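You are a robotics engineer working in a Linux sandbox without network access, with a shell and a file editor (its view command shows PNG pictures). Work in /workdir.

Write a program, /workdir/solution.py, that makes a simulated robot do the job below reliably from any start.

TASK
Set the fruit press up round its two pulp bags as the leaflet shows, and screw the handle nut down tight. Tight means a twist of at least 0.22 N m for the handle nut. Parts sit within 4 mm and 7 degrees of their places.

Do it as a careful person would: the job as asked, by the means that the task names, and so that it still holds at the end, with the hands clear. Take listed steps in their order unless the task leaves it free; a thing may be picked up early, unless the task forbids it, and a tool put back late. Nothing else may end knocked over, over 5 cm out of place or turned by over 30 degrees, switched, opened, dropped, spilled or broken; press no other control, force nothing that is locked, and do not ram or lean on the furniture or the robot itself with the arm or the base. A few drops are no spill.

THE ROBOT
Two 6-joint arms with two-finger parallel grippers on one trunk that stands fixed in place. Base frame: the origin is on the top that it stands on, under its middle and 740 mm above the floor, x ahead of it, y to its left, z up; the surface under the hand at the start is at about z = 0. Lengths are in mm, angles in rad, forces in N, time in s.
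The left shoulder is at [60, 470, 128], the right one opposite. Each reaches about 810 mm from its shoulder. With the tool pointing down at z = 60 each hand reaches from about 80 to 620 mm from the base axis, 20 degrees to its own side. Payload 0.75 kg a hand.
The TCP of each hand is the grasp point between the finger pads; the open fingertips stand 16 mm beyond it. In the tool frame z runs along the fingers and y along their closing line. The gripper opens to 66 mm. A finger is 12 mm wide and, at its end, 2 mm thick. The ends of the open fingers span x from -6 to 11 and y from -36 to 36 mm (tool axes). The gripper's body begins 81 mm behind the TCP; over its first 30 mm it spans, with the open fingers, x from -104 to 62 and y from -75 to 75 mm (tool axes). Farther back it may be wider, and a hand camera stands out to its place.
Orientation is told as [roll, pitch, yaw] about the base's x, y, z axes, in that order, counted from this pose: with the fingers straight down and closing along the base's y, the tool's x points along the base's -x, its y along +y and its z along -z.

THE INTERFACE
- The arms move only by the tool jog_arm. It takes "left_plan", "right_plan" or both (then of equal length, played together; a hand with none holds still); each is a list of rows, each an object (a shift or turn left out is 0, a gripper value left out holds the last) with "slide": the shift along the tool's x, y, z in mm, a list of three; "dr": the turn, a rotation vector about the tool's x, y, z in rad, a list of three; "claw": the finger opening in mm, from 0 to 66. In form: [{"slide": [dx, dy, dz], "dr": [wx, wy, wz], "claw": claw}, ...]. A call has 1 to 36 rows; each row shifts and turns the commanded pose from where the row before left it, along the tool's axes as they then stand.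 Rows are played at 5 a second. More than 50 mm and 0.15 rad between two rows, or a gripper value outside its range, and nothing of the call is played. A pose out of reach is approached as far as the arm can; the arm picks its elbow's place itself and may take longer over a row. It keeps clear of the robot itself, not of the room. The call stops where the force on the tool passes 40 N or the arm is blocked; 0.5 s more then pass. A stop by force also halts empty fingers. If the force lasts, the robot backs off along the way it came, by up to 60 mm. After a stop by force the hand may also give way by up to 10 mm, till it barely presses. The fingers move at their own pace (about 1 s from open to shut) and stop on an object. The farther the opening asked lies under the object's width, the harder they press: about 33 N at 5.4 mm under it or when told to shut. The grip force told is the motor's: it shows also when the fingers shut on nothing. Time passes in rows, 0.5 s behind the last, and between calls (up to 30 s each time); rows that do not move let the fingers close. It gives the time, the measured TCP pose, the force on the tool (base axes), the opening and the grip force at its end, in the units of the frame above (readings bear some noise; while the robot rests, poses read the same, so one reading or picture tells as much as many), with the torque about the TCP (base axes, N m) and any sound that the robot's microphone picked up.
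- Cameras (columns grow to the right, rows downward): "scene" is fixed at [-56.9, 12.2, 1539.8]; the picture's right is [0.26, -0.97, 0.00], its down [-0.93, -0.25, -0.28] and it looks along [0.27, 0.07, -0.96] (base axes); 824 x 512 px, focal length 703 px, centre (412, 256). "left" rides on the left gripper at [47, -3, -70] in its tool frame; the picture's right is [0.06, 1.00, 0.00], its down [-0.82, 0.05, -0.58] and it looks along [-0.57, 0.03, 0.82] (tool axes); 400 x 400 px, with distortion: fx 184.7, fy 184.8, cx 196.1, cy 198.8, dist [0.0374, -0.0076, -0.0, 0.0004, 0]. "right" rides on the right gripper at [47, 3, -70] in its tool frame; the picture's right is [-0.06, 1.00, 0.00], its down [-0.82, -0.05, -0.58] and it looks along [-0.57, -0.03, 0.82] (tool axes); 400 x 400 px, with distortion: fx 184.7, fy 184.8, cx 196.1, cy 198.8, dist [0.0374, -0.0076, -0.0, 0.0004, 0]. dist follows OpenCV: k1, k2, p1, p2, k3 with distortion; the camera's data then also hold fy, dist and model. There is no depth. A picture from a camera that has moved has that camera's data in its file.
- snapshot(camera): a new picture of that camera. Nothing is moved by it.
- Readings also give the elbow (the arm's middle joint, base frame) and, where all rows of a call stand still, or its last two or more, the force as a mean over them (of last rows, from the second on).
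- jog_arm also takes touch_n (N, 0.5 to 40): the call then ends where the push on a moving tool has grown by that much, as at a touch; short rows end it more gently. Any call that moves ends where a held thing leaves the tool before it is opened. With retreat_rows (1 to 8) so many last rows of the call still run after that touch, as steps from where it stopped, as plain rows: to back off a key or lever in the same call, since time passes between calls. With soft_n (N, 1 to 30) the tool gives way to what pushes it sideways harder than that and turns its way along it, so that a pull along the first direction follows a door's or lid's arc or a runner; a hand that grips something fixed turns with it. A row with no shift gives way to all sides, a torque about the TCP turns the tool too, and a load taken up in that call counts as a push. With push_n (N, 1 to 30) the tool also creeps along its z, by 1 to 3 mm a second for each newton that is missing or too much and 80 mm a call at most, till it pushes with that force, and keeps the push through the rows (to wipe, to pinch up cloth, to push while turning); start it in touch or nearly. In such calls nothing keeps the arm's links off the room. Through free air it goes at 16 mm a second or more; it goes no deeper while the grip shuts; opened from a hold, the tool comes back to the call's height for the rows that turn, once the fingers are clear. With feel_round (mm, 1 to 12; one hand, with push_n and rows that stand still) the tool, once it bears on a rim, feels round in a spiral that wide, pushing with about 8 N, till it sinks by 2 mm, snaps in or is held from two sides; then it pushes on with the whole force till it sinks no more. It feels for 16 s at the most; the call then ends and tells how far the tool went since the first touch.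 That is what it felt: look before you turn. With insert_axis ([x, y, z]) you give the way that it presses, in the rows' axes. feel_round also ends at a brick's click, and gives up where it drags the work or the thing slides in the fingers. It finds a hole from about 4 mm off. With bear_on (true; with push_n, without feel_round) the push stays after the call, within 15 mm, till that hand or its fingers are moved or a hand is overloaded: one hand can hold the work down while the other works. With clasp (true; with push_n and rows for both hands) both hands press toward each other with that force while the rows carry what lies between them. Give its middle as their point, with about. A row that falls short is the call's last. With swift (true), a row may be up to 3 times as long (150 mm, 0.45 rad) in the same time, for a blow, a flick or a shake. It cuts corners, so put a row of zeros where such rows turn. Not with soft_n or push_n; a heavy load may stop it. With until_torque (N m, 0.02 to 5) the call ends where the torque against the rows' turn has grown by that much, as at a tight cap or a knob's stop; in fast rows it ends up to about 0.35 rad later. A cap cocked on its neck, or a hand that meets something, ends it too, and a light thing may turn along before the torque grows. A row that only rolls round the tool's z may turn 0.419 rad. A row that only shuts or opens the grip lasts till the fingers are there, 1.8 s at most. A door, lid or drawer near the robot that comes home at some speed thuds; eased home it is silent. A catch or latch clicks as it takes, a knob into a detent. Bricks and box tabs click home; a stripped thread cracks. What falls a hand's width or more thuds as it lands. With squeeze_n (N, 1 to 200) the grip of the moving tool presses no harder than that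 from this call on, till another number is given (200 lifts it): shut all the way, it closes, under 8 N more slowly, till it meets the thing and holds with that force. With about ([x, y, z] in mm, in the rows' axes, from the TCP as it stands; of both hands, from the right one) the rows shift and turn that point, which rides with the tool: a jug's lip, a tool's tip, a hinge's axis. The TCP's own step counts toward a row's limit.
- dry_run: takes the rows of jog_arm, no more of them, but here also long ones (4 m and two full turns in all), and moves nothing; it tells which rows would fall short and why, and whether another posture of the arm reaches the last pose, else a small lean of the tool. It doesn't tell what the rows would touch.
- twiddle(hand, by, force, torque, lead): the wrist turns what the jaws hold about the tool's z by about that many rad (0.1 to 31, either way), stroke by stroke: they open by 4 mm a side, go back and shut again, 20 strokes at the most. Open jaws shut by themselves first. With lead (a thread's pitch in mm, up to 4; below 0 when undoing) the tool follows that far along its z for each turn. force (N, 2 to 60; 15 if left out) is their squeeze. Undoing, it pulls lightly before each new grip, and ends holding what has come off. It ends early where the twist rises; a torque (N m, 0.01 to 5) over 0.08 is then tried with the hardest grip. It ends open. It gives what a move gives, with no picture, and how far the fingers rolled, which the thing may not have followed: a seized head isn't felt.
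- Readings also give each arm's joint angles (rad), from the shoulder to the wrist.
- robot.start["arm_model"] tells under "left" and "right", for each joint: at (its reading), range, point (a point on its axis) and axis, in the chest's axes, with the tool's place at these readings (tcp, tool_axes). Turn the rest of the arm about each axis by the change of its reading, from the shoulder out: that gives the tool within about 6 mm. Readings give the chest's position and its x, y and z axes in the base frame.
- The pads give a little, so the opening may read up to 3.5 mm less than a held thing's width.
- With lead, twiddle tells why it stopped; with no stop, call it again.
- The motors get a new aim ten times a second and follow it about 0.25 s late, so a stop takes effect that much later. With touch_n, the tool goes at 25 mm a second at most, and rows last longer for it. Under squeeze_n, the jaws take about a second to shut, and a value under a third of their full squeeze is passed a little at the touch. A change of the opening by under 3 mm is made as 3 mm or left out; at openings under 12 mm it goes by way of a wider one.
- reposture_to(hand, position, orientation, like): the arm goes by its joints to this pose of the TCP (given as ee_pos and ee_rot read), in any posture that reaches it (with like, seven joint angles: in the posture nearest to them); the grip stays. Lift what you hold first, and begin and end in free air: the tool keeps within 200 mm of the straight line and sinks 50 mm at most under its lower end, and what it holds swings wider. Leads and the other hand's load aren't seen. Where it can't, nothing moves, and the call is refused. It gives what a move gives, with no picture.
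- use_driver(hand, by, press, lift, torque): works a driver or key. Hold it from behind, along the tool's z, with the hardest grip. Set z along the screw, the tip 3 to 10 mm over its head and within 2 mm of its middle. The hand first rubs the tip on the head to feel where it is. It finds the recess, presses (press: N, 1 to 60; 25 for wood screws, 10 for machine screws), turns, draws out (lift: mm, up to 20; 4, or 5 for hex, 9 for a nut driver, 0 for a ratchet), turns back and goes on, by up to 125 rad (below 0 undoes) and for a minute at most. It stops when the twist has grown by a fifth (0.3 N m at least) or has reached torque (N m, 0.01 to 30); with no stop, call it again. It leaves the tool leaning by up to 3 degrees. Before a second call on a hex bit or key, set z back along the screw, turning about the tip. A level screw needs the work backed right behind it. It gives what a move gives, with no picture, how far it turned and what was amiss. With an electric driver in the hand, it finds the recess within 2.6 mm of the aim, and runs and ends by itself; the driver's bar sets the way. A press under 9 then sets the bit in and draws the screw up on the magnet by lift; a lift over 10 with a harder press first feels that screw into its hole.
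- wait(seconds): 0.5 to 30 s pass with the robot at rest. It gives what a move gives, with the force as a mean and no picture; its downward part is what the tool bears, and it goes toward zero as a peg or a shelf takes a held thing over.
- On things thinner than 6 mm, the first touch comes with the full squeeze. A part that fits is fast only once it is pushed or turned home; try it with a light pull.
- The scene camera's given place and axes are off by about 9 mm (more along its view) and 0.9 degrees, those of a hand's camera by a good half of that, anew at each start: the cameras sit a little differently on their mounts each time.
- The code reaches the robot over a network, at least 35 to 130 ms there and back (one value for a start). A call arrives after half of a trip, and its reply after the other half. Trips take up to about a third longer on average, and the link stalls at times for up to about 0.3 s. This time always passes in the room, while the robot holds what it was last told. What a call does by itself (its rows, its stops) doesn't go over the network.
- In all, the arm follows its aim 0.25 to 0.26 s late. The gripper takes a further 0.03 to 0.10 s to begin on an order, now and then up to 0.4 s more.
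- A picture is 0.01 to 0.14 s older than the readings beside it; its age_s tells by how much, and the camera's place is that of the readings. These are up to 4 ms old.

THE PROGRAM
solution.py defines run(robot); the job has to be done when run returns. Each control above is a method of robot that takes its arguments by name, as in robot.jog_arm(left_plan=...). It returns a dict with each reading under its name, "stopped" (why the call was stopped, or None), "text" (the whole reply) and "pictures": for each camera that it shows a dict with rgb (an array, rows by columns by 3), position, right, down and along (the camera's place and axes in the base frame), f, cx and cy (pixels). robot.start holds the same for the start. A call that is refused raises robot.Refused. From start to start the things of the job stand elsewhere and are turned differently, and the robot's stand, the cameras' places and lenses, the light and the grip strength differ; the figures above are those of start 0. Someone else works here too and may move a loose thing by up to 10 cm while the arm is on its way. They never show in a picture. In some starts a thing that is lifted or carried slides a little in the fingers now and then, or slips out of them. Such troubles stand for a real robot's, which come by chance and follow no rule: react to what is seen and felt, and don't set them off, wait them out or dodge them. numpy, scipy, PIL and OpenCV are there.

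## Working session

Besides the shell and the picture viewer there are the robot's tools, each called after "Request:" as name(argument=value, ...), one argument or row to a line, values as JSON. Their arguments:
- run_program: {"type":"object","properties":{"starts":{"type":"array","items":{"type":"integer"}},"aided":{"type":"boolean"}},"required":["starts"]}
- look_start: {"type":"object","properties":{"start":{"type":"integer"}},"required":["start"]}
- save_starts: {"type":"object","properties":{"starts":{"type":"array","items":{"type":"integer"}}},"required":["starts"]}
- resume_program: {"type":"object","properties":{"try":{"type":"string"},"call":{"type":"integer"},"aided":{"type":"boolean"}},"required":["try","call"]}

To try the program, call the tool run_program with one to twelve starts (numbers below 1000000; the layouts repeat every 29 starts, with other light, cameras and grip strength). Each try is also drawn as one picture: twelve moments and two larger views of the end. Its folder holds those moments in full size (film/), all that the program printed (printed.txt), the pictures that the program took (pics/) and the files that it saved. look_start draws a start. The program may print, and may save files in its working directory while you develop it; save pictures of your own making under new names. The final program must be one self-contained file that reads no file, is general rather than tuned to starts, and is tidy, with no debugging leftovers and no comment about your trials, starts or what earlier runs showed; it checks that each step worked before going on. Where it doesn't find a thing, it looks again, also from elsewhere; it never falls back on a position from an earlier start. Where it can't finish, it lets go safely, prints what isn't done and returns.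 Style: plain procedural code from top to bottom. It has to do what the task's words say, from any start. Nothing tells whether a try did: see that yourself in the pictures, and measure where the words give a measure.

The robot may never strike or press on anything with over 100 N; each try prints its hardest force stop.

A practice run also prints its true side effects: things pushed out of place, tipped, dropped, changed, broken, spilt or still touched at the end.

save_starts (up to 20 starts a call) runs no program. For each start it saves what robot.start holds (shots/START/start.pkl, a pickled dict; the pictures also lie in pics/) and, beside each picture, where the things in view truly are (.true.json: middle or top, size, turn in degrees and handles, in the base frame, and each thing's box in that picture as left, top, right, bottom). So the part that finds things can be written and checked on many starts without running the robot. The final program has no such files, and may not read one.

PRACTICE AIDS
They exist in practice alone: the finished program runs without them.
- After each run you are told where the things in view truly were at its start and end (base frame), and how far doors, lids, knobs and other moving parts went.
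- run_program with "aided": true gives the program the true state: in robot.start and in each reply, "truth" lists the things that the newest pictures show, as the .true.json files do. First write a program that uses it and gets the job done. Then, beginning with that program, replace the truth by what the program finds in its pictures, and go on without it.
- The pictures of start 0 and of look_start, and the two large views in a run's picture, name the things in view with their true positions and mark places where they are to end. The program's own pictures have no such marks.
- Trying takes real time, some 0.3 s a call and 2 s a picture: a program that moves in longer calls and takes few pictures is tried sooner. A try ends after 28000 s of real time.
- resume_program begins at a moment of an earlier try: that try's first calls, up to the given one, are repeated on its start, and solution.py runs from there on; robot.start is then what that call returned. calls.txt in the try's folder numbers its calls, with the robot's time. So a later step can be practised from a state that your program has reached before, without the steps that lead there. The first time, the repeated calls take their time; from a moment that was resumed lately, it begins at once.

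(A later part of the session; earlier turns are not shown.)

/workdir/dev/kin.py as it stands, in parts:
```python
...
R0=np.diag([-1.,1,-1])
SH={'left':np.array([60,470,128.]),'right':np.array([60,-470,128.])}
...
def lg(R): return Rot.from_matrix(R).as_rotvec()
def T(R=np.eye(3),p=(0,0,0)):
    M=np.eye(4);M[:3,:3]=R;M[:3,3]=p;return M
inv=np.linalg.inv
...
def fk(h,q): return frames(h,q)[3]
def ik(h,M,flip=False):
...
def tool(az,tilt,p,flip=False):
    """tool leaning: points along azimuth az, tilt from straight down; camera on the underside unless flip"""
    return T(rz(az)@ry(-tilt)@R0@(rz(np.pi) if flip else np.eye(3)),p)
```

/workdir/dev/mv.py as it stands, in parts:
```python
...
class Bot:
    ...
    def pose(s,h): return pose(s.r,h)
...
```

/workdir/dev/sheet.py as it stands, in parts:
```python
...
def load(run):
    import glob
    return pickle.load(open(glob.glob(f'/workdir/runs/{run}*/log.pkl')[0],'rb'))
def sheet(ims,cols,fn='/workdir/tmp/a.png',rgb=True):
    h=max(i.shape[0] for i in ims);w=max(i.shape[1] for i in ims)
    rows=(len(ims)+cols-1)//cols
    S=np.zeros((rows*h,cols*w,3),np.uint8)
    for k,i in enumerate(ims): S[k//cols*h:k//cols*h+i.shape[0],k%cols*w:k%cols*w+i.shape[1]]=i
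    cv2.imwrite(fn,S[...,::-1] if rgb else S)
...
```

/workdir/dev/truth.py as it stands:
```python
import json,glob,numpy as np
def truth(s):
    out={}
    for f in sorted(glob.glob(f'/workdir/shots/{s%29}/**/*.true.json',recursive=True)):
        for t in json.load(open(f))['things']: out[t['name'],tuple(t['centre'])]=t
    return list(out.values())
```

Request:
run_program(
  starts=[2,9,21,17,7,5],
)

```text
start 2: the program ran to its end; ended at 193 s after 125 calls; force stops 0; side effects: none; picture: runs/009_start2/film.png
truly, at the start (base frame, mm): press base middle [369.0, 54.0, 124.0], turned -94.0 degrees; cage floor middle [269.0, 281.0, 12.0], turned -91.0 degrees; oak stave middle [627.0, 388.0, 60.0], turned -133.0 degrees; oak stave middle [494.0, 380.0, 68.0], turned -90.0 degrees; oak stave middle [575.0, 332.0, 60.0], turned 0.0 degrees; oak stave middle [551.0, 144.0, 60.0], turned -127.0 degrees; oak stave middle [380.0, 224.0, 60.0], turned -101.0 degrees; oak stave middle [630.0, 151.0, 60.0], turned 100.0 degrees; oak stave middle [557.0, 32.0, 60.0], turned 77.0 degrees; oak stave middle [427.0, 563.0, 60.0], turned -94.0 degrees; cage hoop middle [304.0, 519.0, 9.0], turned 99.0 degrees; pulp bag middle [460.0, -197.0, 46.0], turned 16.0 degrees; half-moon board middle [305.0, -160.0, 20.0], turned -50.0 degrees; press block middle [101.0, -145.0, 17.0], turned 139.0 degrees; pulp bag middle [485.0, -326.0, 46.0], turned 74.0 degrees; half-moon board middle [319.0, -468.0, 20.0], turned 105.0 degrees
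truly, at the end (base frame, mm): press base middle [369.0, 54.0, 124.0], turned -94.0 degrees; cage floor middle [269.0, 281.0, 12.0], turned -91.0 degrees; oak stave middle [627.0, 388.0, 60.0], turned -133.0 degrees; oak stave middle [494.0, 380.0, 68.0], turned -90.0 degrees; oak stave middle [575.0, 332.0, 60.0], turned 0.0 degrees; oak stave middle [551.0, 144.0, 60.0], turned -127.0 degrees; oak stave middle [380.0, 224.0, 60.0], turned -101.0 degrees; oak stave middle [630.0, 151.0, 60.0], turned 100.0 degrees; oak stave middle [557.0, 32.0, 60.0], turned 77.0 degrees; oak stave middle [427.0, 563.0, 60.0], turned -94.0 degrees; cage hoop middle [304.0, 519.0, 9.0], turned 99.0 degrees; pulp bag middle [460.0, -197.0, 46.0], turned 16.0 degrees; half-moon board middle [305.0, -160.0, 20.0], turned -50.0 degrees; press block middle [101.0, -145.0, 17.0], turned 139.0 degrees; pulp bag middle [485.0, -326.0, 46.0], turned 74.0 degrees; half-moon board middle [319.0, -468.0, 20.0], turned 105.0 degrees
wall 1798564388.1478148 1997
wall 1798564480.0648444 138.2
wall 1798564519.4138684 192.6

start 9: the program ran to its end; ended at 202 s after 125 calls; force stops 0; side effects: none; picture: runs/009_start9/film.png
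truly, at the start (base frame, mm): press base middle [400.0, 92.0, 124.0], turned -91.0 degrees; cage floor middle [325.0, 325.0, 12.0], turned -90.0 degrees; oak stave middle [410.0, 521.0, 60.0], turned -50.0 degrees; oak stave middle [621.0, 580.0, 60.0], turned 176.0 degrees; oak stave middle [510.0, 259.0, 68.0], turned 58.0 degrees; oak stave middle [633.0, 494.0, 60.0], turned -65.0 degrees; oak stave middle [544.0, 505.0, 68.0], turned -90.0 degrees; oak stave middle [437.0, 275.0, 60.0], turned -45.0 degrees; oak stave middle [145.0, 348.0, 60.0], turned -32.0 degrees; oak stave middle [548.0, 613.0, 60.0], turned 9.0 degrees; cage hoop middle [269.0, 554.0, 9.0], turned 64.0 degrees; pulp bag middle [639.0, 112.0, 46.0], turned -134.0 degrees; half-moon board middle [344.0, -228.0, 20.0], turned 96.0 degrees; press block middle [169.0, -65.0, 17.0], turned 12.0 degrees; pulp bag middle [521.0, -157.0, 46.0], turned -59.0 degrees; half-moon board middle [487.0, -391.0, 20.0], turned 112.0 degrees
truly, at the end (base frame, mm): press base middle [400.0, 92.0, 124.0], turned -91.0 degrees; cage floor middle [325.0, 325.0, 12.0], turned -90.0 degrees; oak stave middle [410.0, 521.0, 60.0], turned -50.0 degrees; oak stave middle [621.0, 580.0, 60.0], turned 176.0 degrees; oak stave middle [510.0, 259.0, 68.0], turned 58.0 degrees; oak stave middle [633.0, 494.0, 60.0], turned -65.0 degrees; oak stave middle [544.0, 505.0, 68.0], turned -90.0 degrees; oak stave middle [437.0, 275.0, 60.0], turned -45.0 degrees; oak stave middle [145.0, 348.0, 60.0], turned -32.0 degrees; oak stave middle [548.0, 613.0, 60.0], turned 9.0 degrees; cage hoop middle [269.0, 554.0, 9.0], turned 64.0 degrees; pulp bag middle [639.0, 112.0, 46.0], turned -134.0 degrees; half-moon board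 middle [344.0, -228.0, 20.0], turned 96.0 degrees; press block middle [169.0, -65.0, 17.0], turned 12.0 degrees; pulp bag middle [521.0, -157.0, 46.0], turned -59.0 degrees; half-moon board middle [487.0, -391.0, 20.0], turned 112.0 degrees
wall 1798564379.3762655 1985
wall 1798564471.6575172 141.8
wall 1798564514.994031 201.5

start 21: the program ran to its end; ended at 201 s after 125 calls; force stops 0; side effects: none; picture: runs/009_start21/film.png
truly, at the start (base frame, mm): press base middle [390.0, -114.0, 124.0], turned -90.0 degrees; cage floor middle [314.0, 110.0, 12.0], turned -172.0 degrees; oak stave middle [506.0, 376.0, 60.0], turned -37.0 degrees; oak stave middle [421.0, 380.0, 60.0], turned -37.0 degrees; oak stave middle [609.0, 93.0, 60.0], turned 76.0 degrees; oak stave middle [685.0, 83.0, 60.0], turned 153.0 degrees; oak stave middle [768.0, 226.0, 60.0], turned -18.0 degrees; oak stave middle [695.0, 202.0, 60.0], turned -111.0 degrees; oak stave middle [681.0, -93.0, 60.0], turned 131.0 degrees; oak stave middle [674.0, 373.0, 60.0], turned -55.0 degrees; cage hoop middle [249.0, 343.0, 9.0], turned 35.0 degrees; pulp bag middle [608.0, -80.0, 46.0], turned -83.0 degrees; half-moon board middle [458.0, -370.0, 20.0], turned -170.0 degrees; press block middle [159.0, -104.0, 17.0], turned -175.0 degrees; pulp bag middle [526.0, -492.0, 46.0], turned 179.0 degrees; half-moon board middle [379.0, -539.0, 20.0], turned -156.0 degrees
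truly, at the end (base frame, mm): press base middle [390.0, -114.0, 124.0], turned -90.0 degrees; cage floor middle [314.0, 110.0, 12.0], turned -172.0 degrees; oak stave middle [506.0, 376.0, 60.0], turned -37.0 degrees; oak stave middle [421.0, 380.0, 60.0], turned -37.0 degrees; oak stave middle [609.0, 93.0, 60.0], turned 76.0 degrees; oak stave middle [685.0, 83.0, 60.0], turned 153.0 degrees; oak stave middle [768.0, 226.0, 60.0], turned -18.0 degrees; oak stave middle [695.0, 202.0, 60.0], turned -111.0 degrees; oak stave middle [681.0, -93.0, 60.0], turned 131.0 degrees; oak stave middle [674.0, 373.0, 60.0], turned -55.0 degrees; cage hoop middle [249.0, 343.0, 9.0], turned 35.0 degrees; pulp bag middle [608.0, -80.0, 46.0], turned -83.0 degrees; half-moon board middle [458.0, -370.0, 20.0], turned -170.0 degrees; press block middle [159.0, -104.0, 17.0], turned -175.0 degrees; pulp bag middle [526.0, -492.0, 46.0], turned 179.0 degrees; half-moon board middle [379.0, -539.0, 20.0], turned -156.0 degrees
wall 1798564379.3868258 1986
wall 1798564473.0130253 141.8
wall 1798564516.8284683 201.4

start 17: the program ran to its end; ended at 192 s after 125 calls; force stops 0; side effects: none; picture: runs/009_start17/film.png
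truly, at the start (base frame, mm): press base middle [321.0, -11.0, 124.0], turned -90.0 degrees; cage floor middle [148.0, 224.0, 12.0], turned 84.0 degrees; oak stave middle [311.0, 153.0, 60.0], turned -88.0 degrees; oak stave middle [448.0, 523.0, 60.0], turned -41.0 degrees; oak stave middle [583.0, 5.0, 60.0], turned 134.0 degrees; oak stave middle [426.0, 195.0, 68.0], turned -90.0 degrees; oak stave middle [527.0, 500.0, 60.0], turned -10.0 degrees; oak stave middle [639.0, 141.0, 60.0], turned -145.0 degrees; oak stave middle [571.0, 140.0, 60.0], turned 116.0 degrees; oak stave middle [365.0, 176.0, 60.0], turned -16.0 degrees; cage hoop middle [258.0, 441.0, 9.0], turned -10.0 degrees; pulp bag middle [495.0, -330.0, 46.0], turned -91.0 degrees; half-moon board middle [362.0, -227.0, 20.0], turned -87.0 degrees; press block middle [488.0, -215.0, 17.0], turned 158.0 degrees; pulp bag middle [337.0, -373.0, 46.0], turned -169.0 degrees; half-moon board middle [260.0, -521.0, 20.0], turned -15.0 degrees
truly, at the end (base frame, mm): press base middle [321.0, -11.0, 124.0], turned -90.0 degrees; cage floor middle [148.0, 224.0, 12.0], turned 84.0 degrees; oak stave middle [311.0, 153.0, 60.0], turned -88.0 degrees; oak stave middle [448.0, 523.0, 60.0], turned -41.0 degrees; oak stave middle [583.0, 5.0, 60.0], turned 134.0 degrees; oak stave middle [426.0, 195.0, 68.0], turned -90.0 degrees; oak stave middle [527.0, 500.0, 60.0], turned -10.0 degrees; oak stave middle [639.0, 141.0, 60.0], turned -145.0 degrees; oak stave middle [571.0, 140.0, 60.0], turned 116.0 degrees; oak stave middle [365.0, 176.0, 60.0], turned -16.0 degrees; cage hoop middle [258.0, 441.0, 9.0], turned -10.0 degrees; pulp bag middle [495.0, -330.0, 46.0], turned -91.0 degrees; half-moon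 board middle [362.0, -227.0, 20.0], turned -87.0 degrees; press block middle [488.0, -215.0, 17.0], turned 158.0 degrees; pulp bag middle [337.0, -373.0, 46.0], turned -169.0 degrees; half-moon board middle [260.0, -521.0, 20.0], turned -15.0 degrees
wall 1798564378.3764613 1970
wall 1798564469.855503 137.8
wall 1798564510.4069407 192.2

start 7: the program ran to its end; ended at 195 s after 125 calls; force stops 0; side effects: none; picture: runs/009_start7/film.png
truly, at the start (base frame, mm): press base middle [410.0, 93.0, 124.0], turned -84.0 degrees; cage floor middle [250.0, 333.0, 12.0], turned 174.0 degrees; oak stave middle [658.0, 442.0, 60.0], turned -64.0 degrees; oak stave middle [395.0, 495.0, 60.0], turned -14.0 degrees; oak stave middle [210.0, 197.0, 60.0], turned 146.0 degrees; oak stave middle [624.0, 278.0, 60.0], turned 130.0 degrees; oak stave middle [610.0, 446.0, 60.0], turned -119.0 degrees; oak stave middle [385.0, 355.0, 60.0], turned -74.0 degrees; oak stave middle [625.0, 506.0, 60.0], turned 134.0 degrees; oak stave middle [586.0, 130.0, 60.0], turned -119.0 degrees; cage hoop middle [233.0, 588.0, 9.0], turned -10.0 degrees; pulp bag middle [533.0, -104.0, 46.0], turned -97.0 degrees; half-moon board middle [440.0, -117.0, 20.0], turned -99.0 degrees; press block middle [233.0, -133.0, 17.0], turned 112.0 degrees; pulp bag middle [500.0, -258.0, 46.0], turned 155.0 degrees; half-moon board middle [463.0, -381.0, 20.0], turned 174.0 degrees
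truly, at the end (base frame, mm): press base middle [410.0, 93.0, 124.0], turned -84.0 degrees; cage floor middle [250.0, 333.0, 12.0], turned 174.0 degrees; oak stave middle [658.0, 442.0, 60.0], turned -64.0 degrees; oak stave middle [395.0, 495.0, 60.0], turned -14.0 degrees; oak stave middle [210.0, 197.0, 60.0], turned 146.0 degrees; oak stave middle [624.0, 278.0, 60.0], turned 130.0 degrees; oak stave middle [610.0, 446.0, 60.0], turned -119.0 degrees; oak stave middle [385.0, 355.0, 60.0], turned -74.0 degrees; oak stave middle [625.0, 506.0, 60.0], turned 134.0 degrees; oak stave middle [586.0, 130.0, 60.0], turned -119.0 degrees; cage hoop middle [233.0, 588.0, 9.0], turned -10.0 degrees; pulp bag middle [533.0, -104.0, 46.0], turned -97.0 degrees; half-moon board middle [440.0, -117.0, 20.0], turned -99.0 degrees; press block middle [233.0, -133.0, 17.0], turned 112.0 degrees; pulp bag middle [500.0, -258.0, 46.0], turned 155.0 degrees; half-moon board middle [463.0, -381.0, 20.0], turned 174.0 degrees
wall 1798564378.250549 1966
wall 1798564471.696959 139.9
wall 1798564512.3557239 195.4

start 5: the program ran to its end; ended at 205 s after 125 calls; force stops 0; side effects: none; picture: runs/009_start5/film.png
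truly, at the start (base frame, mm): press base middle [394.0, 109.0, 124.0], turned -88.0 degrees; cage floor middle [351.0, 326.0, 12.0], turned -88.0 degrees; oak stave middle [611.0, 356.0, 60.0], turned -48.0 degrees; oak stave middle [668.0, 520.0, 60.0], turned -157.0 degrees; oak stave middle [451.0, 632.0, 60.0], turned -150.0 degrees; oak stave middle [633.0, 189.0, 60.0], turned -150.0 degrees; oak stave middle [617.0, 412.0, 60.0], turned 121.0 degrees; oak stave middle [585.0, 232.0, 60.0], turned -87.0 degrees; oak stave middle [633.0, 281.0, 60.0], turned -113.0 degrees; oak stave middle [635.0, 144.0, 60.0], turned -5.0 degrees; cage hoop middle [288.0, 587.0, 9.0], turned 178.0 degrees; pulp bag middle [483.0, -57.0, 46.0], turned 9.0 degrees; half-moon board middle [120.0, -150.0, 20.0], turned 84.0 degrees; press block middle [315.0, -153.0, 17.0], turned 63.0 degrees; pulp bag middle [571.0, -243.0, 46.0], turned -96.0 degrees; half-moon board middle [387.0, -263.0, 20.0], turned -103.0 degrees
truly, at the end (base frame, mm): press base middle [394.0, 109.0, 124.0], turned -88.0 degrees; cage floor middle [351.0, 326.0, 12.0], turned -88.0 degrees; oak stave middle [611.0, 356.0, 60.0], turned -48.0 degrees; oak stave middle [668.0, 520.0, 60.0], turned -157.0 degrees; oak stave middle [451.0, 632.0, 60.0], turned -150.0 degrees; oak stave middle [633.0, 189.0, 60.0], turned -150.0 degrees; oak stave middle [617.0, 412.0, 60.0], turned 121.0 degrees; oak stave middle [585.0, 232.0, 60.0], turned -87.0 degrees; oak stave middle [633.0, 281.0, 60.0], turned -113.0 degrees; oak stave middle [635.0, 144.0, 60.0], turned -5.0 degrees; cage hoop middle [288.0, 587.0, 9.0], turned 178.0 degrees; pulp bag middle [483.0, -57.0, 46.0], turned 9.0 degrees;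 half-moon board middle [120.0, -150.0, 20.0], turned 84.0 degrees; press block middle [315.0, -153.0, 17.0], turned 63.0 degrees; pulp bag middle [571.0, -243.0, 46.0], turned -96.0 degrees; half-moon board middle [387.0, -263.0, 20.0], turned -103.0 degrees
wall 1798564388.3096273 2002
wall 1798564484.5932026 144.6
wall 1798564527.7400246 205.3
```

```bash
cd /workdir
python - <<'E'
import sys;sys.path.insert(0,'/workdir/dev')
from fit import *;import pickle
np.set_printoptions(precision=1,suppress=True,linewidth=200)
rec=pickle.load(open('runs/009_start2/rec.pkl','rb'))
pq=None
for k,(C,M,q,f,t,tm) in enumerate(rec):
    qc,qm=ik('left',C),ik('left',M)
    if pq is not None and (k<34 or k>56): print(C[:3,3],'err',M[:3,3]-C[:3,3],'dq',(qc-pq)*1e3,'lag',(qc-qm)*1e3,np.array(f))
    pq=qc
E
```

```text
[331.7 168.1 330.1] err [ 1.3  0.1 -3.4] dq [ 49.8 -45.8  44.2 -36.9  -2.   56.8] lag [ 10.7   0.8 -13.9 -20.1  15.4  22.2] [ 2.  -1.2  1.2]
[331.2 168.1 330.1] err [ 1.1  0.2 -4.2] dq [ 1.3 -1.1  1.  -1.  -0.   1.5] lag [  8.4   0.9 -15.9 -15.1  15.7  17.3] [ 1.5 -0.5  1.1]
[330.7 168.1 330.1] err [ 0.8  0.1 -4.5] dq [ 1.3 -1.1  1.  -1.  -0.   1.5] lag [  7.4   1.5 -17.5 -14.4  16.8  16.2] [ 2.2 -1.4  0.5]
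[331.2 168.1 330.1] err [ 0.2  0.2 -4.6] dq [-1.3  1.1 -1.   1.   0.  -1.5] lag [  6.1   3.1 -19.3 -13.4  17.1  14.7] [ 1.5 -1.8  1. ]
[331.7 168.1 330.1] err [-0.3  0.2 -4.5] dq [-1.3  1.1 -1.   1.   0.  -1.5] lag [  4.8   4.2 -20.  -12.4  16.7  13.2] [ 1.4 -0.9  1.9]
[332.2 168.1 330.1] err [-0.9  0.2 -4.5] dq [-1.3  1.1 -1.   1.   0.  -1.5] lag [  3.2   5.5 -21.2 -11.3  16.7  11.4] [ 0.8 -1.5  0.3]
[332.7 168.1 330.1] err [-1.4  0.2 -4.4] dq [-1.3  1.1 -1.1  1.   0.  -1.5] lag [  3.3   6.5 -21.8 -13.7  16.1  12.7] [ 0.1 -0.5  0.1]
[333.2 168.1 330.1] err [-1.9  0.2 -4.3] dq [-1.3  1.1 -1.1  1.   0.  -1.5] lag [  2.6   8.6 -24.3 -14.2  18.5  13.2] [0.1 0.1 0. ]
[333.7 168.1 330.1] err [-2.3  0.3 -4.2] dq [-1.3  1.1 -1.1  1.   0.  -1.5] lag [  1.6   9.7 -25.  -13.   18.2  12.5] [ 0.9 -0.6  0.5]
[332.7 168.1 330.1] err [-1.2  0.3 -4.1] dq [ 2.6 -2.2  2.1 -1.9 -0.   3. ] lag [  5.2   7.2 -22.3 -16.8  17.6  17.2] [ 0.7 -1.1  0. ]
[331.7 168.1 330.1] err [-0.6  0.1 -4.1] dq [ 2.6 -2.2  2.1 -1.9 -0.   3. ] lag [  5.    5.5 -20.7 -14.8  18.   15.3] [ 1.3 -1.5  2.1]
[330.7 168.1 330.1] err [-0.1 -0.2 -4.2] dq [ 2.6 -2.2  2.1 -1.9 -0.   3. ] lag [  5.6   3.7 -19.4 -15.2  18.4  15.9] [ 2.5 -0.8  2.2]
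[332.7 168.1 330.1] err [-2.2 -0.2 -4.3] dq [-5.2  4.5 -4.2  3.9  0.  -6. ] lag [  0.1   8.4 -24.1 -11.1  18.8   9.7] [ 0.5 -1.4  1.7]
[330.7 168.1 330.1] err [-0.3  0.  -4.5] dq [ 5.2 -4.5  4.2 -3.9 -0.   6. ] lag [  4.3   3.7 -19.5 -12.   16.8  12.6] [ 1.7 -2.1  2. ]
[330.7 168.1 330.1] err [-0.4  0.1 -4.5] dq [0. 0. 0. 0. 0. 0.] lag [  4.3   4.2 -20.  -12.   16.8  12.5] [ 1.8 -1.4  2.6]
[330.7 188.1 330.1] err [ 0.1 -0.1 -5.6] dq [-52.1 -46.   42.   38.3   7.7 -58.8] lag [  5.3   5.8 -27.1 -13.7  26.6  14.3] [ 1.2 -0.6  1.5]
[330.7 168.1 330.1] err [-5.5  5.6 -3.2] dq [ 52.1  46.  -42.  -38.3  -7.7  58.8] lag [  6.4  31.6 -43.8 -16.7  19.8  16.4] [-0.8  0.3 -1.9]
[330.7 167.6 330.1] err [-4.4  4.9 -3.7] dq [ 1.2  1.2 -1.1 -0.9 -0.1  1.4] lag [  7.2  26.7 -40.2 -16.7  19.2  17.8] [-1.1  1.1 -0.9]
[330.7 167.1 330.1] err [-4.2  4.3 -2.5] dq [ 1.2  1.2 -1.1 -0.9 -0.1  1.4] lag [  5.1  26.  -36.9 -13.4  19.8  13.6] [-1.2  3.  -2.5]
[330.7 167.6 330.1] err [-4.1  3.7 -2.4] dq [-1.2 -1.2  1.1  0.9  0.1 -1.4] lag [  3.9  24.3 -35.  -12.5  19.7  12.2] [-1.3  1.8 -1.2]
[330.7 168.1 330.1] err [-4.2  3.  -2.3] dq [-1.2 -1.2  1.1  0.9  0.1 -1.4] lag [  1.9  22.8 -33.3 -11.   19.6   9.8] [-1.4  1.6 -1.3]
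[330.7 168.6 330.1] err [-4.1  2.4 -2.1] dq [-1.2 -1.2  1.1  0.9  0.1 -1.4] lag [  0.7  21.1 -31.  -10.1  19.1   8.4] [-0.4  0.5 -0.2]
[330.7 169.1 330.1] err [-4.   1.9 -2. ] dq [-1.2 -1.2  1.1  0.9  0.1 -1.4] lag [ -0.3  19.6 -29.3  -9.3  18.9   7.3] [-1.5  1.   0. ]
[330.7 169.6 330.1] err [-3.7  1.9 -2. ] dq [-1.2 -1.2  1.1  0.9  0.1 -1.4] lag [  2.7  18.8 -28.5 -15.1  18.4  14.8] [-0.4  0.3 -0.3]
[330.7 170.1 330.1] err [-3.6  1.4 -2. ] dq [-1.2 -1.2  1.1  0.9  0.1 -1.4] lag [  1.7  17.4 -27.2 -14.3  18.6  13.7] [-1.   0.6 -1.2]
[330.7 169.1 330.1] err [-3.6  2.4 -1.9] dq [ 2.5  2.4 -2.2 -1.8 -0.3  2.8] lag [  3.8  20.9 -30.9 -15.4  20.8  15.1] [-0.9  0.9 -1.7]
[330.7 168.1 330.1] err [-3.4  3.1 -1.8] dq [ 2.5  2.4 -2.2 -1.8 -0.3  2.8] lag [  6.1  22.  -31.7 -17.1  20.3  17.7] [-1.9  0.6 -1.1]
[330.7 167.1 330.1] err [-2.6  3.1 -1.7] dq [ 2.5  2.4 -2.2 -1.8 -0.3  2.8] lag [  6.9  19.7 -28.9 -15.6  18.9  16.7] [-1.6  1.7 -1.8]
[330.7 169.1 330.1] err [-2.6  1.1 -1.6] dq [-4.9 -4.7  4.4  3.7  0.6 -5.6] lag [  1.9  15.  -24.1 -11.9  19.1  11. ] [-1.   0.2 -0.2]
[330.7 167.1 330.1] err [-2.4  3.  -1.8] dq [ 4.9  4.7 -4.4 -3.7 -0.6  5.6] lag [  7.2  19.1 -28.6 -15.8  19.3  17. ] [-0.5  1.6 -1.2]
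[330.7 167.1 330.1] err [-2.3  2.9 -1.7] dq [0. 0. 0. 0. 0. 0.] lag [  7.2  18.6 -27.8 -15.8  19.   17. ] [-1.   0.9 -0.1]
[330.7 167.1 350.1] err [-2.7  3.1 -2.8] dq [  0.   13.2 -80.5  -1.9  67.2   4. ] lag [  7.5  23.1 -37.5 -17.   27.1  19.5] [-1.8  0.9 -2.5]
[330.7 167.1 330.1] err [-0.5  1.4 -1.9] dq [  0.  -13.2  80.5   1.9 -67.2  -4. ] lag [  8.3  10.  -19.7 -16.8  17.3  17.7] [ 1.1 -1.1  2. ]
[355.6 168.3 324.4] err [ 1.2 -1.4 -4.2] dq [ 79.3 -31.6  26.  -58.7  -4.7  91.7] lag [  6.9  -4.1 -10.8 -19.3  14.1  16.8] [ 2.1 -0.8  2.1]
[330.3 163.1 323.1] err [ 1.2 -1.7 -3.9] dq [ 75.2 -46.2  49.1 -56.2  -8.3  86.8] lag [  6.4  -4.2 -10.  -17.7  14.9  16.5] [ 1.9 -2.2  2.1]
[343.9 168.4 325.9] err [-0.9  2.3 -1.8] dq [-47.5  19.2 -27.9  35.3  11.7 -54.3] lag [  7.1  13.8 -24.2 -12.4  20.1  12.6] [-1.   1.3 -2.2]
[327.5 165.2 332.2] err [ 2.2  0.8 -7.2] dq [ 49.9 -25.8   3.3 -37.8  19.3  58.6] lag [ 14.   -2.3 -20.  -21.   15.8  22.4] [-0.4 -0.6 -1.7]
[360.9 137.  343. ] err [-3.1  2.8 -1.4] dq [ -17.9  149.3 -188.4   12.    40.   -17.8] lag [  2.5  21.1 -32.6  -9.1  21.8   6.7] [-1.5  1.3 -1.9]
[394.5 156.6 345.2] err [-1.4  3.3  0.5] dq [-114.4   38.9  -50.5   81.1   22.3 -123.6] lag [  7.3  16.3 -20.9 -10.6  12.8   7.8] [-1.9  1.7 -1.4]
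[402.4 120.1 329.5] err [-3.4  2.5  1.5] dq [ 63.1  92.8 -56.3 -42.9 -43.4  64.6] lag [  5.5  14.8 -14.6 -18.6   1.3  14.7] [-1.8  0.9 -1.5]
[366.1  93.6 327.2] err [-0.3 -2.3  2.8] dq [124.3 -19.5  31.5 -91.1 -17.9 139.5] lag [  2.2  -3.2  10.5 -15.8  -0.5  13.3] [ 1.1 -1.8  2. ]
[396.3  93.7 321.9] err [-1.4  1.   3.1] dq [-62.4  66.  -64.1  46.3  -0.3 -71. ] lag [ 1.3  7.5 -1.7 -6.  -0.2  3.7] [-1.8  2.2 -1.6]
[428.5  83.9 318.5] err [-2.   0.3  2. ] dq [ -41.8  106.  -129.    29.8   25.6  -45.3] lag [ -0.2  10.4 -11.4  -6.6   9.3   1.5] [-1.9  1.8 -1.4]
[411.1 113.5 323.8] err [ 1.5 -4.6 -4.3] dq [ -23.4 -117.8  137.7   18.   -17.8  -28.1] lag [ -1.6 -16.4   8.5  -8.7   1.6   1.5] [ 2.7 -2.8  1.3]
```

```bash
cd /workdir && cat > solution.py <<'E'
import sys,time,os
sys.path.insert(0,'/workdir/dev')
from mv import *
def run(robot):
    b=Bot(robot);rec=[]
    C={h:T(R0,b.pose(h)[:3,3]+[0,0,3]) for h in SH};Q={h:ik(h,C[h]) for h in SH}
    def path(tag,P):
        kw={}
        for h in SH:
            rows=[]
            for q in P[h]:
                M=fk(h,q);E=inv(C[h])@M;rows.append(dict(slide=E[:3,3].tolist(),dr=lg(E[:3,:3]).tolist()));C[h]=M;Q[h]=q
            kw[h+'_plan']=rows
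        b.r=robot.jog_arm(**kw)
        if b.r['stopped']: print(tag,b.r['stopped'])
        rec.append((tag,b.r['time'],{h:(Q[h].copy(),b.pose(h),b.r[h+'_ft_force'],b.r[h+'_ft_torque']) for h in SH}))
    def line(tag,q1,n): path(tag,{h:[Q[h]+(q1[h]-Q[h])*k/n for k in range(1,n+1)] for h in SH})
    def by(tag,d,n=1): line(tag,{h:Q[h]+d for h in SH},n)
    line('up',{h:ik(h,T(p=(0,0,340-C[h][2,3]))@C[h]) for h in SH},5)
    rng=np.random.default_rng(0)
    for x,y,z,az,t in ((560,330,300,-.2,.8),(330,330,330,-.9,.5)):
        line('go',{h:ik(h,tool(az*s,t,(x,y*s,z))) for h,s in (('left',1),('right',-1))},25)
        u=np.array([1,1,-1,1,1,1.])
        for d in [4]*10+[-4]*20+[4]*12: by('tri',u*d*1e-3)
        for i in range(4): by('wait',0*u,5)
        for n in (1,2,4,8):
            for sg in (1,-1):
                by('n%d'%n,u*sg*.04,n);by('w',0*u)
    pickle.dump(rec,open('rec.pkl','wb'))
E
```

```text
(no output)
```

Request:
run_program(
  starts=[2,9],
)

```text
start 2: the program ran to its end; ended at 124 s after 127 calls; force stops 0; side effects: none; picture: runs/010_start2/film.png
truly, at the start (base frame, mm): press base middle [369.0, 54.0, 124.0], turned -94.0 degrees; cage floor middle [269.0, 281.0, 12.0], turned -91.0 degrees; oak stave middle [627.0, 388.0, 60.0], turned -133.0 degrees; oak stave middle [494.0, 380.0, 68.0], turned -90.0 degrees; oak stave middle [575.0, 332.0, 60.0], turned 0.0 degrees; oak stave middle [551.0, 144.0, 60.0], turned -127.0 degrees; oak stave middle [380.0, 224.0, 60.0], turned -101.0 degrees; oak stave middle [630.0, 151.0, 60.0], turned 100.0 degrees; oak stave middle [557.0, 32.0, 60.0], turned 77.0 degrees; oak stave middle [427.0, 563.0, 60.0], turned -94.0 degrees; cage hoop middle [304.0, 519.0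, 9.0], turned 99.0 degrees; pulp bag middle [460.0, -197.0, 46.0], turned 16.0 degrees; half-moon board middle [305.0, -160.0, 20.0], turned -50.0 degrees; press block middle [101.0, -145.0, 17.0], turned 139.0 degrees; pulp bag middle [485.0, -326.0, 46.0], turned 74.0 degrees; half-moon board middle [319.0, -468.0, 20.0], turned 105.0 degrees
truly, at the end (base frame, mm): press base middle [369.0, 54.0, 124.0], turned -94.0 degrees; cage floor middle [269.0, 281.0, 12.0], turned -91.0 degrees; oak stave middle [627.0, 388.0, 60.0], turned -133.0 degrees; oak stave middle [494.0, 380.0, 68.0], turned -90.0 degrees; oak stave middle [575.0, 332.0, 60.0], turned 0.0 degrees; oak stave middle [551.0, 144.0, 60.0], turned -127.0 degrees; oak stave middle [380.0, 224.0, 60.0], turned -101.0 degrees; oak stave middle [630.0, 151.0, 60.0], turned 100.0 degrees; oak stave middle [557.0, 32.0, 60.0], turned 77.0 degrees; cage hoop middle [304.0, 519.0, 9.0], turned 99.0 degrees; pulp bag middle [460.0, -197.0, 46.0], turned 16.0 degrees; half-moon board middle [305.0, -160.0, 20.0], turned -50.0 degrees; press block middle [101.0, -145.0, 17.0], turned 139.0 degrees; pulp bag middle [485.0, -326.0, 46.0], turned 74.0 degrees; half-moon board middle [319.0, -468.0, 20.0], turned 105.0 degrees; press block middle [390.0, -314.0, 17.0], turned 99.0 degrees

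start 9: the program crashed; ended at 0 s after 0 calls; force stops 0; side effects: none; picture: runs/010_start9/film.png
truly, at the start (base frame, mm): press base middle [400.0, 92.0, 124.0], turned -91.0 degrees; cage floor middle [325.0, 325.0, 12.0], turned -90.0 degrees; oak stave middle [410.0, 521.0, 60.0], turned -50.0 degrees; oak stave middle [621.0, 580.0, 60.0], turned 176.0 degrees; oak stave middle [510.0, 259.0, 68.0], turned 58.0 degrees; oak stave middle [633.0, 494.0, 60.0], turned -65.0 degrees; oak stave middle [544.0, 505.0, 68.0], turned -90.0 degrees; oak stave middle [437.0, 275.0, 60.0], turned -45.0 degrees; oak stave middle [145.0, 348.0, 60.0], turned -32.0 degrees; oak stave middle [548.0, 613.0, 60.0], turned 9.0 degrees; cage hoop middle [269.0, 554.0, 9.0], turned 64.0 degrees; pulp bag middle [639.0, 112.0, 46.0], turned -134.0 degrees; half-moon board middle [344.0, -228.0, 20.0], turned 96.0 degrees; press block middle [169.0, -65.0, 17.0], turned 12.0 degrees; pulp bag middle [521.0, -157.0, 46.0], turned -59.0 degrees; half-moon board middle [487.0, -391.0, 20.0], turned 112.0 degrees
truly, at the end (base frame, mm): press base middle [400.0, 92.0, 124.0], turned -91.0 degrees; cage floor middle [325.0, 325.0, 12.0], turned -90.0 degrees; oak stave middle [410.0, 521.0, 60.0], turned -50.0 degrees; oak stave middle [621.0, 580.0, 60.0], turned 176.0 degrees; oak stave middle [510.0, 259.0, 68.0], turned 58.0 degrees; oak stave middle [633.0, 494.0, 60.0], turned -65.0 degrees; oak stave middle [544.0, 505.0, 68.0], turned -90.0 degrees; oak stave middle [437.0, 275.0, 60.0], turned -45.0 degrees; oak stave middle [145.0, 348.0, 60.0], turned -32.0 degrees; oak stave middle [548.0, 613.0, 60.0], turned 9.0 degrees; cage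 hoop middle [269.0, 554.0, 9.0], turned 64.0 degrees; pulp bag middle [639.0, 112.0, 46.0], turned -134.0 degrees; half-moon board middle [344.0, -228.0, 20.0], turned 96.0 degrees; press block middle [169.0, -65.0, 17.0], turned 12.0 degrees; pulp bag middle [521.0, -157.0, 46.0], turned -59.0 degrees; half-moon board middle [487.0, -391.0, 20.0], turned 112.0 degrees
Traceback (most recent call last):
  File "solution.py", line 19, in run
    line('up',{h:ik(h,T(p=(0,0,340-C[h][2,3]))@C[h]) for h in SH},5)
    ~~~~^^^^^^^^^^^^^^^^^^^^^^^^^^^^^^^^^^^^^^^^^^^^^^^^^^^^^^^^^^^^
  File "solution.py", line 17, in line
    def line(tag,q1,n): path(tag,{h:[Q[h]+(q1[h]-Q[h])*k/n for k in range(1,n+1)] for h in SH})
                                           ~~~~~^~~~~
TypeError: unsupported operand type(s) for -: 'NoneType' and 'float'
```

```bash
cd /workdir && cat > dev/plot.py <<'E'
import numpy as np,cv2
def plot(series,w=600,h=260,title=''):
    im=np.full((h,w,3),255,np.uint8);X=np.concatenate([np.asarray(s[0],float) for s in series]);Y=np.concatenate([np.asarray(s[1],float) for s in series])
    x0,x1,y0,y1=X.min(),X.max()+1e-9,Y.min(),Y.max()+1e-9
    P=lambda x,y:(int(45+(x-x0)/(x1-x0)*(w-55)),int(h-20-(y-y0)/(y1-y0)*(h-40)))
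    for y in np.linspace(y0,y1,6): cv2.line(im,P(x0,y),P(x1,y),(225,225,225));cv2.putText(im,'%.1f'%y,(0,P(x0,y)[1]+4),0,.38,(0,0,0))
    for x in np.linspace(x0,x1,6): cv2.putText(im,'%.0f'%x,(P(x,y0)[0]-10,h-4),0,.38,(0,0,0))
    for (x,y),c in zip(series,[(220,0,0),(0,0,220),(0,160,0),(200,0,200),(0,160,160),(0,0,0)]*3):
        p=[P(a,b) for a,b in zip(x,y)];cv2.polylines(im,[np.array(p)],False,c,1,cv2.LINE_AA)
        for u in p: cv2.circle(im,u,2,c,-1)
    cv2.putText(im,title,(60,12),0,.45,(0,0,0));return im
E
python - <<'E'
import sys;sys.path.insert(0,'/workdir/dev')
from fit import *;import pickle;from plot import *;from sheet import *
rec=pickle.load(open('runs/010_start2/rec.pkl','rb'))
L={h:np.array([(r[2][h][0]-ik(h,r[2][h][1]))*1e3 for r in rec]) for h in SH}
sheet([plot([(np.arange(len(rec)),L[h][:,j]) for h in SH],900,title='joint %d lag'%j) for j in range(6)],2)
print([(i,r[0]) for i,r in enumerate(rec) if r[0] not in('tri','w')][:16])
E
```

```text
[(0, 'up'), (1, 'go'), (44, 'wait'), (45, 'wait'), (46, 'wait'), (47, 'wait'), (48, 'n1'), (50, 'n1'), (52, 'n2'), (54, 'n2'), (56, 'n4'), (58, 'n4'), (60, 'n8'), (62, 'n8'), (64, 'go'), (107, 'wait')]
```

View /workdir/tmp/a.png

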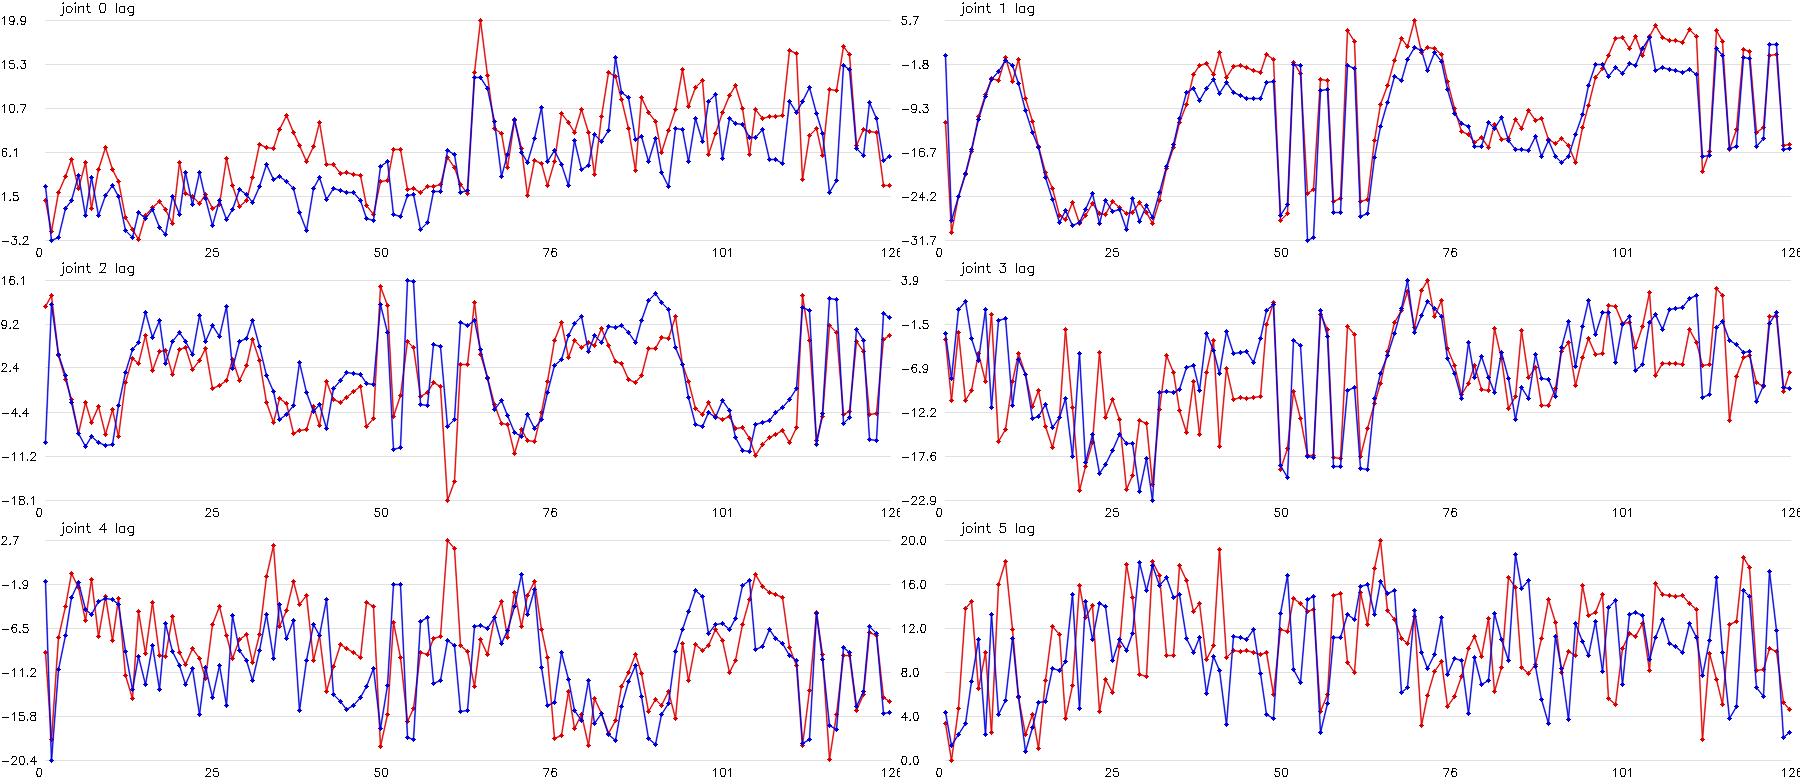

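```bash
cd /workdir && python - <<'E'
import sys;sys.path.insert(0,'/workdir/dev')
from fit import *;import pickle;from plot import *;from sheet import *
np.set_printoptions(precision=1,suppress=True,linewidth=200)
rec=pickle.load(open('runs/010_start2/rec.pkl','rb'))
h='left'
for i in list(range(14,50)):
    a,b=rec[i-1][2][h],rec[i][2][h]
    print(i,'dq',(ik(h,b[1])-ik(h,a[1]))*1e3,'cmd',fk(h,b[0])[:3,3]-fk(h,a[0])[:3,3],'got',b[1][:3,3]-a[1][:3,3],'rot err',lg(b[1][:3,:3]@fk(h,b[0])[:3,:3].T)*1e3,np.array(b[2]))
E
```

```text
14 dq [ -3.    0.3   4.8  -6.  -13.1  -0.9] cmd [0.3 2.7 0.9] got [ 2.   1.8 -0.4] rot err [-2.7 19.4 -4. ] [1.8 0.  1.4]
15 dq [ -6.6   0.5  -0.3   0.4   0.4 -10.2] cmd [0.2 2.7 0.9] got [ 1.1  3.2 -0.2] rot err [-1.4 24.1 -5.8] [1.4 0.1 0.3]
16 dq [-4.8 -1.3  9.4 -1.4 -9.4 -8.9] cmd [0.2 2.7 0.9] got [ 0.7  2.6 -2.1] rot err [ 0.2 26.7 -8.9] [ 2.9 -0.4  1.3]
17 dq [-4.6  0.6  1.  -7.7  1.6 -3.2] cmd [0.2 2.7 0.9] got [ 0.8  3.5 -0.9] rot err [ 5.3 32.5 -7.2] [ 3.  -0.8  0.6]
18 dq [ -3.2  -3.3   3.9 -14.7  -4.    3.6] cmd [0.2 2.7 0.9] got [0.7 3.8 0.7] rot err [10.5 31.2 -2. ] [ 3.5 -0.5  1.9]
19 dq [-2.5 -7.   7.6  5.4 -8.2 -7. ] cmd [0.2 2.7 0.9] got [-0.8  0.7  1.4] rot err [ 2.4 30.2 -6.3] [ 3.4 -1.1 -0.2]
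20 dq [-10.4  -0.4   0.2   6.2  -0.2 -13.1] cmd [0.1 2.7 0.9] got [1.2 4.4 0.1] rot err [-0.2 35.3 -6.4] [ 2.5 -0.1  0.9]
21 dq [-0.7 -5.3  3.7 -6.9 -2.7 -1.1] cmd [0.1 2.7 0.9] got [-0.5  1.6  1.6] rot err [ 0.5 34.6 -7.3] [ 4.4 -1.2  0.7]
22 dq [-3.7 -6.1  7.4 -6.9 -5.7 -5.1] cmd [0.1 2.7 0.9] got [-0.3  3.1  0.8] rot err [ 3.9 33.2 -8.4] [ 3.4 -1.6  1.2]
23 dq [ -3.3  -2.3   2.6 -15.   -3.    5.7] cmd [0.1 2.7 0.9] got [0.8 3.8 0.7] rot err [ 7.9 32.6 -1.6] [ 2.6 -0.9  1.6]
24 dq [-5.  -3.8  2.2  3.9 -1.9 -7. ] cmd [0.1 2.7 0.9] got [-0.1  2.1  1.2] rot err [ 2.4 35.1 -2.8] [3.6 0.1 0.1]
25 dq [-2.5 -6.2 10.2 -6.2 -9.7 -2.8] cmd [0.1 2.7 0.9] got [-0.4  2.3  0.2] rot err [ 3.1 33.  -3.9] [ 4.  -0.5  1.1]
26 dq [-4.4 -3.   3.6 -1.5 -5.9 -8.2] cmd [0.  2.7 0.9] got [0.5 2.4 0.8] rot err [ 3.3 32.  -6.6] [ 3.7 -0.5  1.5]
27 dq [ -8.8  -2.9   3.1   4.6  -0.9 -11.4] cmd [0.  2.7 0.9] got [0.2 4.  0.2] rot err [ 1.1 36.6 -6.9] [ 2.8 -1.4  0.5]
28 dq [-1.1 -4.2  0.8 -5.8 -1.5 -1. ] cmd [-0.   2.7  0.9] got [-0.2  1.5  2.1] rot err [ 0.3 35.6 -7.3] [ 3.4 -1.2  0.9]
29 dq [ -1.9  -5.7   7.2 -10.6  -6.1   3. ] cmd [-0.   2.7  0.9] got [-0.4  2.6  0.8] rot err [ 1.5 34.1 -4.5] [ 2.8 -0.1  0.7]
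30 dq [-4.5 -2.3  1.6 -3.6 -4.5 -3.8] cmd [-0.   2.6  0.9] got [0.7 2.7 1.2] rot err [ 0.5 33.1 -3.9] [ 3.4 -1.5  1.5]
31 dq [ -6.4  -2.2   0.1   3.4  -1.1 -14.4] cmd [-0.1  2.6  0.9] got [0.4 2.8 1.2] rot err [ 1.  34.7 -8.4] [ 1.5 -0.7  0.1]
32 dq [ 0.5  0.1 -0.7 -5.2  1.1  5.3] cmd [ 0.1 -2.6 -0.9] got [0.1 0.5 0.2] rot err [ 8.1 29.  -4.1] [ 2.7 -0.1  0.2]
33 dq [ 4.3 -1.5  2.5 -2.6 -2.1 11.2] cmd [ 0.  -2.6 -0.9] got [-0.7 -1.8  0. ] rot err [ 8.  23.2 -0. ] [ 0.4 -0.6 -0.3]
34 dq [ 4.1  0.5 -1.   6.1  0.8  4. ] cmd [ 0.  -2.7 -0.9] got [-0.6 -2.9  0. ] rot err [ 5.  20.1 -0.6] [-0.1  0.3 -0.5]
35 dq [ 2.  -0.3 -7.6  8.6 12.5 -4.2] cmd [ 0.  -2.7 -0.9] got [-1.3 -1.8  1.6] rot err [ 6.6 20.8 -3.5] [-1.2  1.1 -1. ]
36 dq [ 2.5  1.  -3.3  6.6  2.3  5.3] cmd [-0.  -2.7 -0.9] got [-0.3 -2.2  0.5] rot err [ 2.1 17.9 -1.5] [-1.7 -0.4 -1.1]
37 dq [ 5.8 -1.1  0.6 -2.1  0.9  6.9] cmd [-0.  -2.7 -0.9] got [-1.  -2.5  0.2] rot err [ 5.1 13.1 -1.4] [-2.5  0.6 -1.4]
38 dq [ 5.4  2.5 -4.4 10.5  6.5  3.3] cmd [-0.1 -2.7 -0.9] got [-1.  -4.1 -0.4] rot err [-0.5 15.2 -3.4] [-3.   0.9 -1.4]
39 dq [ 5.7  3.6 -4.2 -3.6  3.   9.1] cmd [-0.1 -2.7 -0.9] got [ 0.1 -2.5 -0.4] rot err [ 2.8 12.3 -1.4] [-3.   1.1 -2.1]
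40 dq [ 2.4  5.8 -7.5  0.1 10.9  2.7] cmd [-0.1 -2.7 -0.9] got [ 0.1 -1.2 -1.2] rot err [ 8.8 15.8  0.2] [-3.1  0.5 -1.8]
41 dq [ 1.5  0.3 -1.  16.9  1.3 -4.8] cmd [-0.1 -2.7 -0.9] got [-0.9 -3.1 -0.1] rot err [ 1.6 15.  -4.4] [-2.   0.8 -0.7]
42 dq [  8.4   8.3 -10.8  -5.5  10.   13.8] cmd [-0.1 -2.7 -0.9] got [ 0.4 -3.7 -0.9] rot err [ 5. 17. -1.] [-2.2  1.1 -0.8]
43 dq [ 4.   2.1 -1.3  7.9  1.3  3.4] cmd [-0.1 -2.7 -0.9] got [-0.6 -3.2 -0.8] rot err [ 1.2 16.2 -1.9] [-3.1  0.7 -0.9]
44 dq [ 0.9 -0.2  0.5 -0.3 -2.3  0.1] cmd [0. 0. 0.] got [ 0.1 -0.5  0.2] rot err [ 0.8 14.2 -2.9] [-1.7  1.5 -1.2]
45 dq [-0.1  0.3 -0.8  0.1  0.4 -0.2] cmd [0. 0. 0.] got [0.1 0.  0.1] rot err [ 0.8 14.2 -2.9] [-3.4 -0.3 -1.7]
46 dq [ 0.2  0.4 -0.9 -0.1  0.5  0.2] cmd [0. 0. 0.] got [ 0.1 -0.1  0.1] rot err [ 0.8 14.2 -2.9] [-2.1 -0.1 -0.5]
47 dq [ 0.2  0.4 -0.9 -0.1  0.5  0.2] cmd [0. 0. 0.] got [ 0.1 -0.1  0.1] rot err [ 0.8 14.2 -2.9] [-1.5  0.7 -0.9]
48 dq [ 43.1  36.9 -33.8  31.2  34.3  39.8] cmd [ -2.5 -27.2  -9.4] got [ -3.1 -27.4  -9.5] rot err [ 8.5  8.6 -6.6] [-1.7  0.5 -1.3]
49 dq [ 1.   0.9 -1.2 -2.6  0.4  3.9] cmd [0. 0. 0.] got [ 0.2 -0.2  0. ] rot err [ 8.5  8.6 -4.6] [-3.4  1.2 -1.6]
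```

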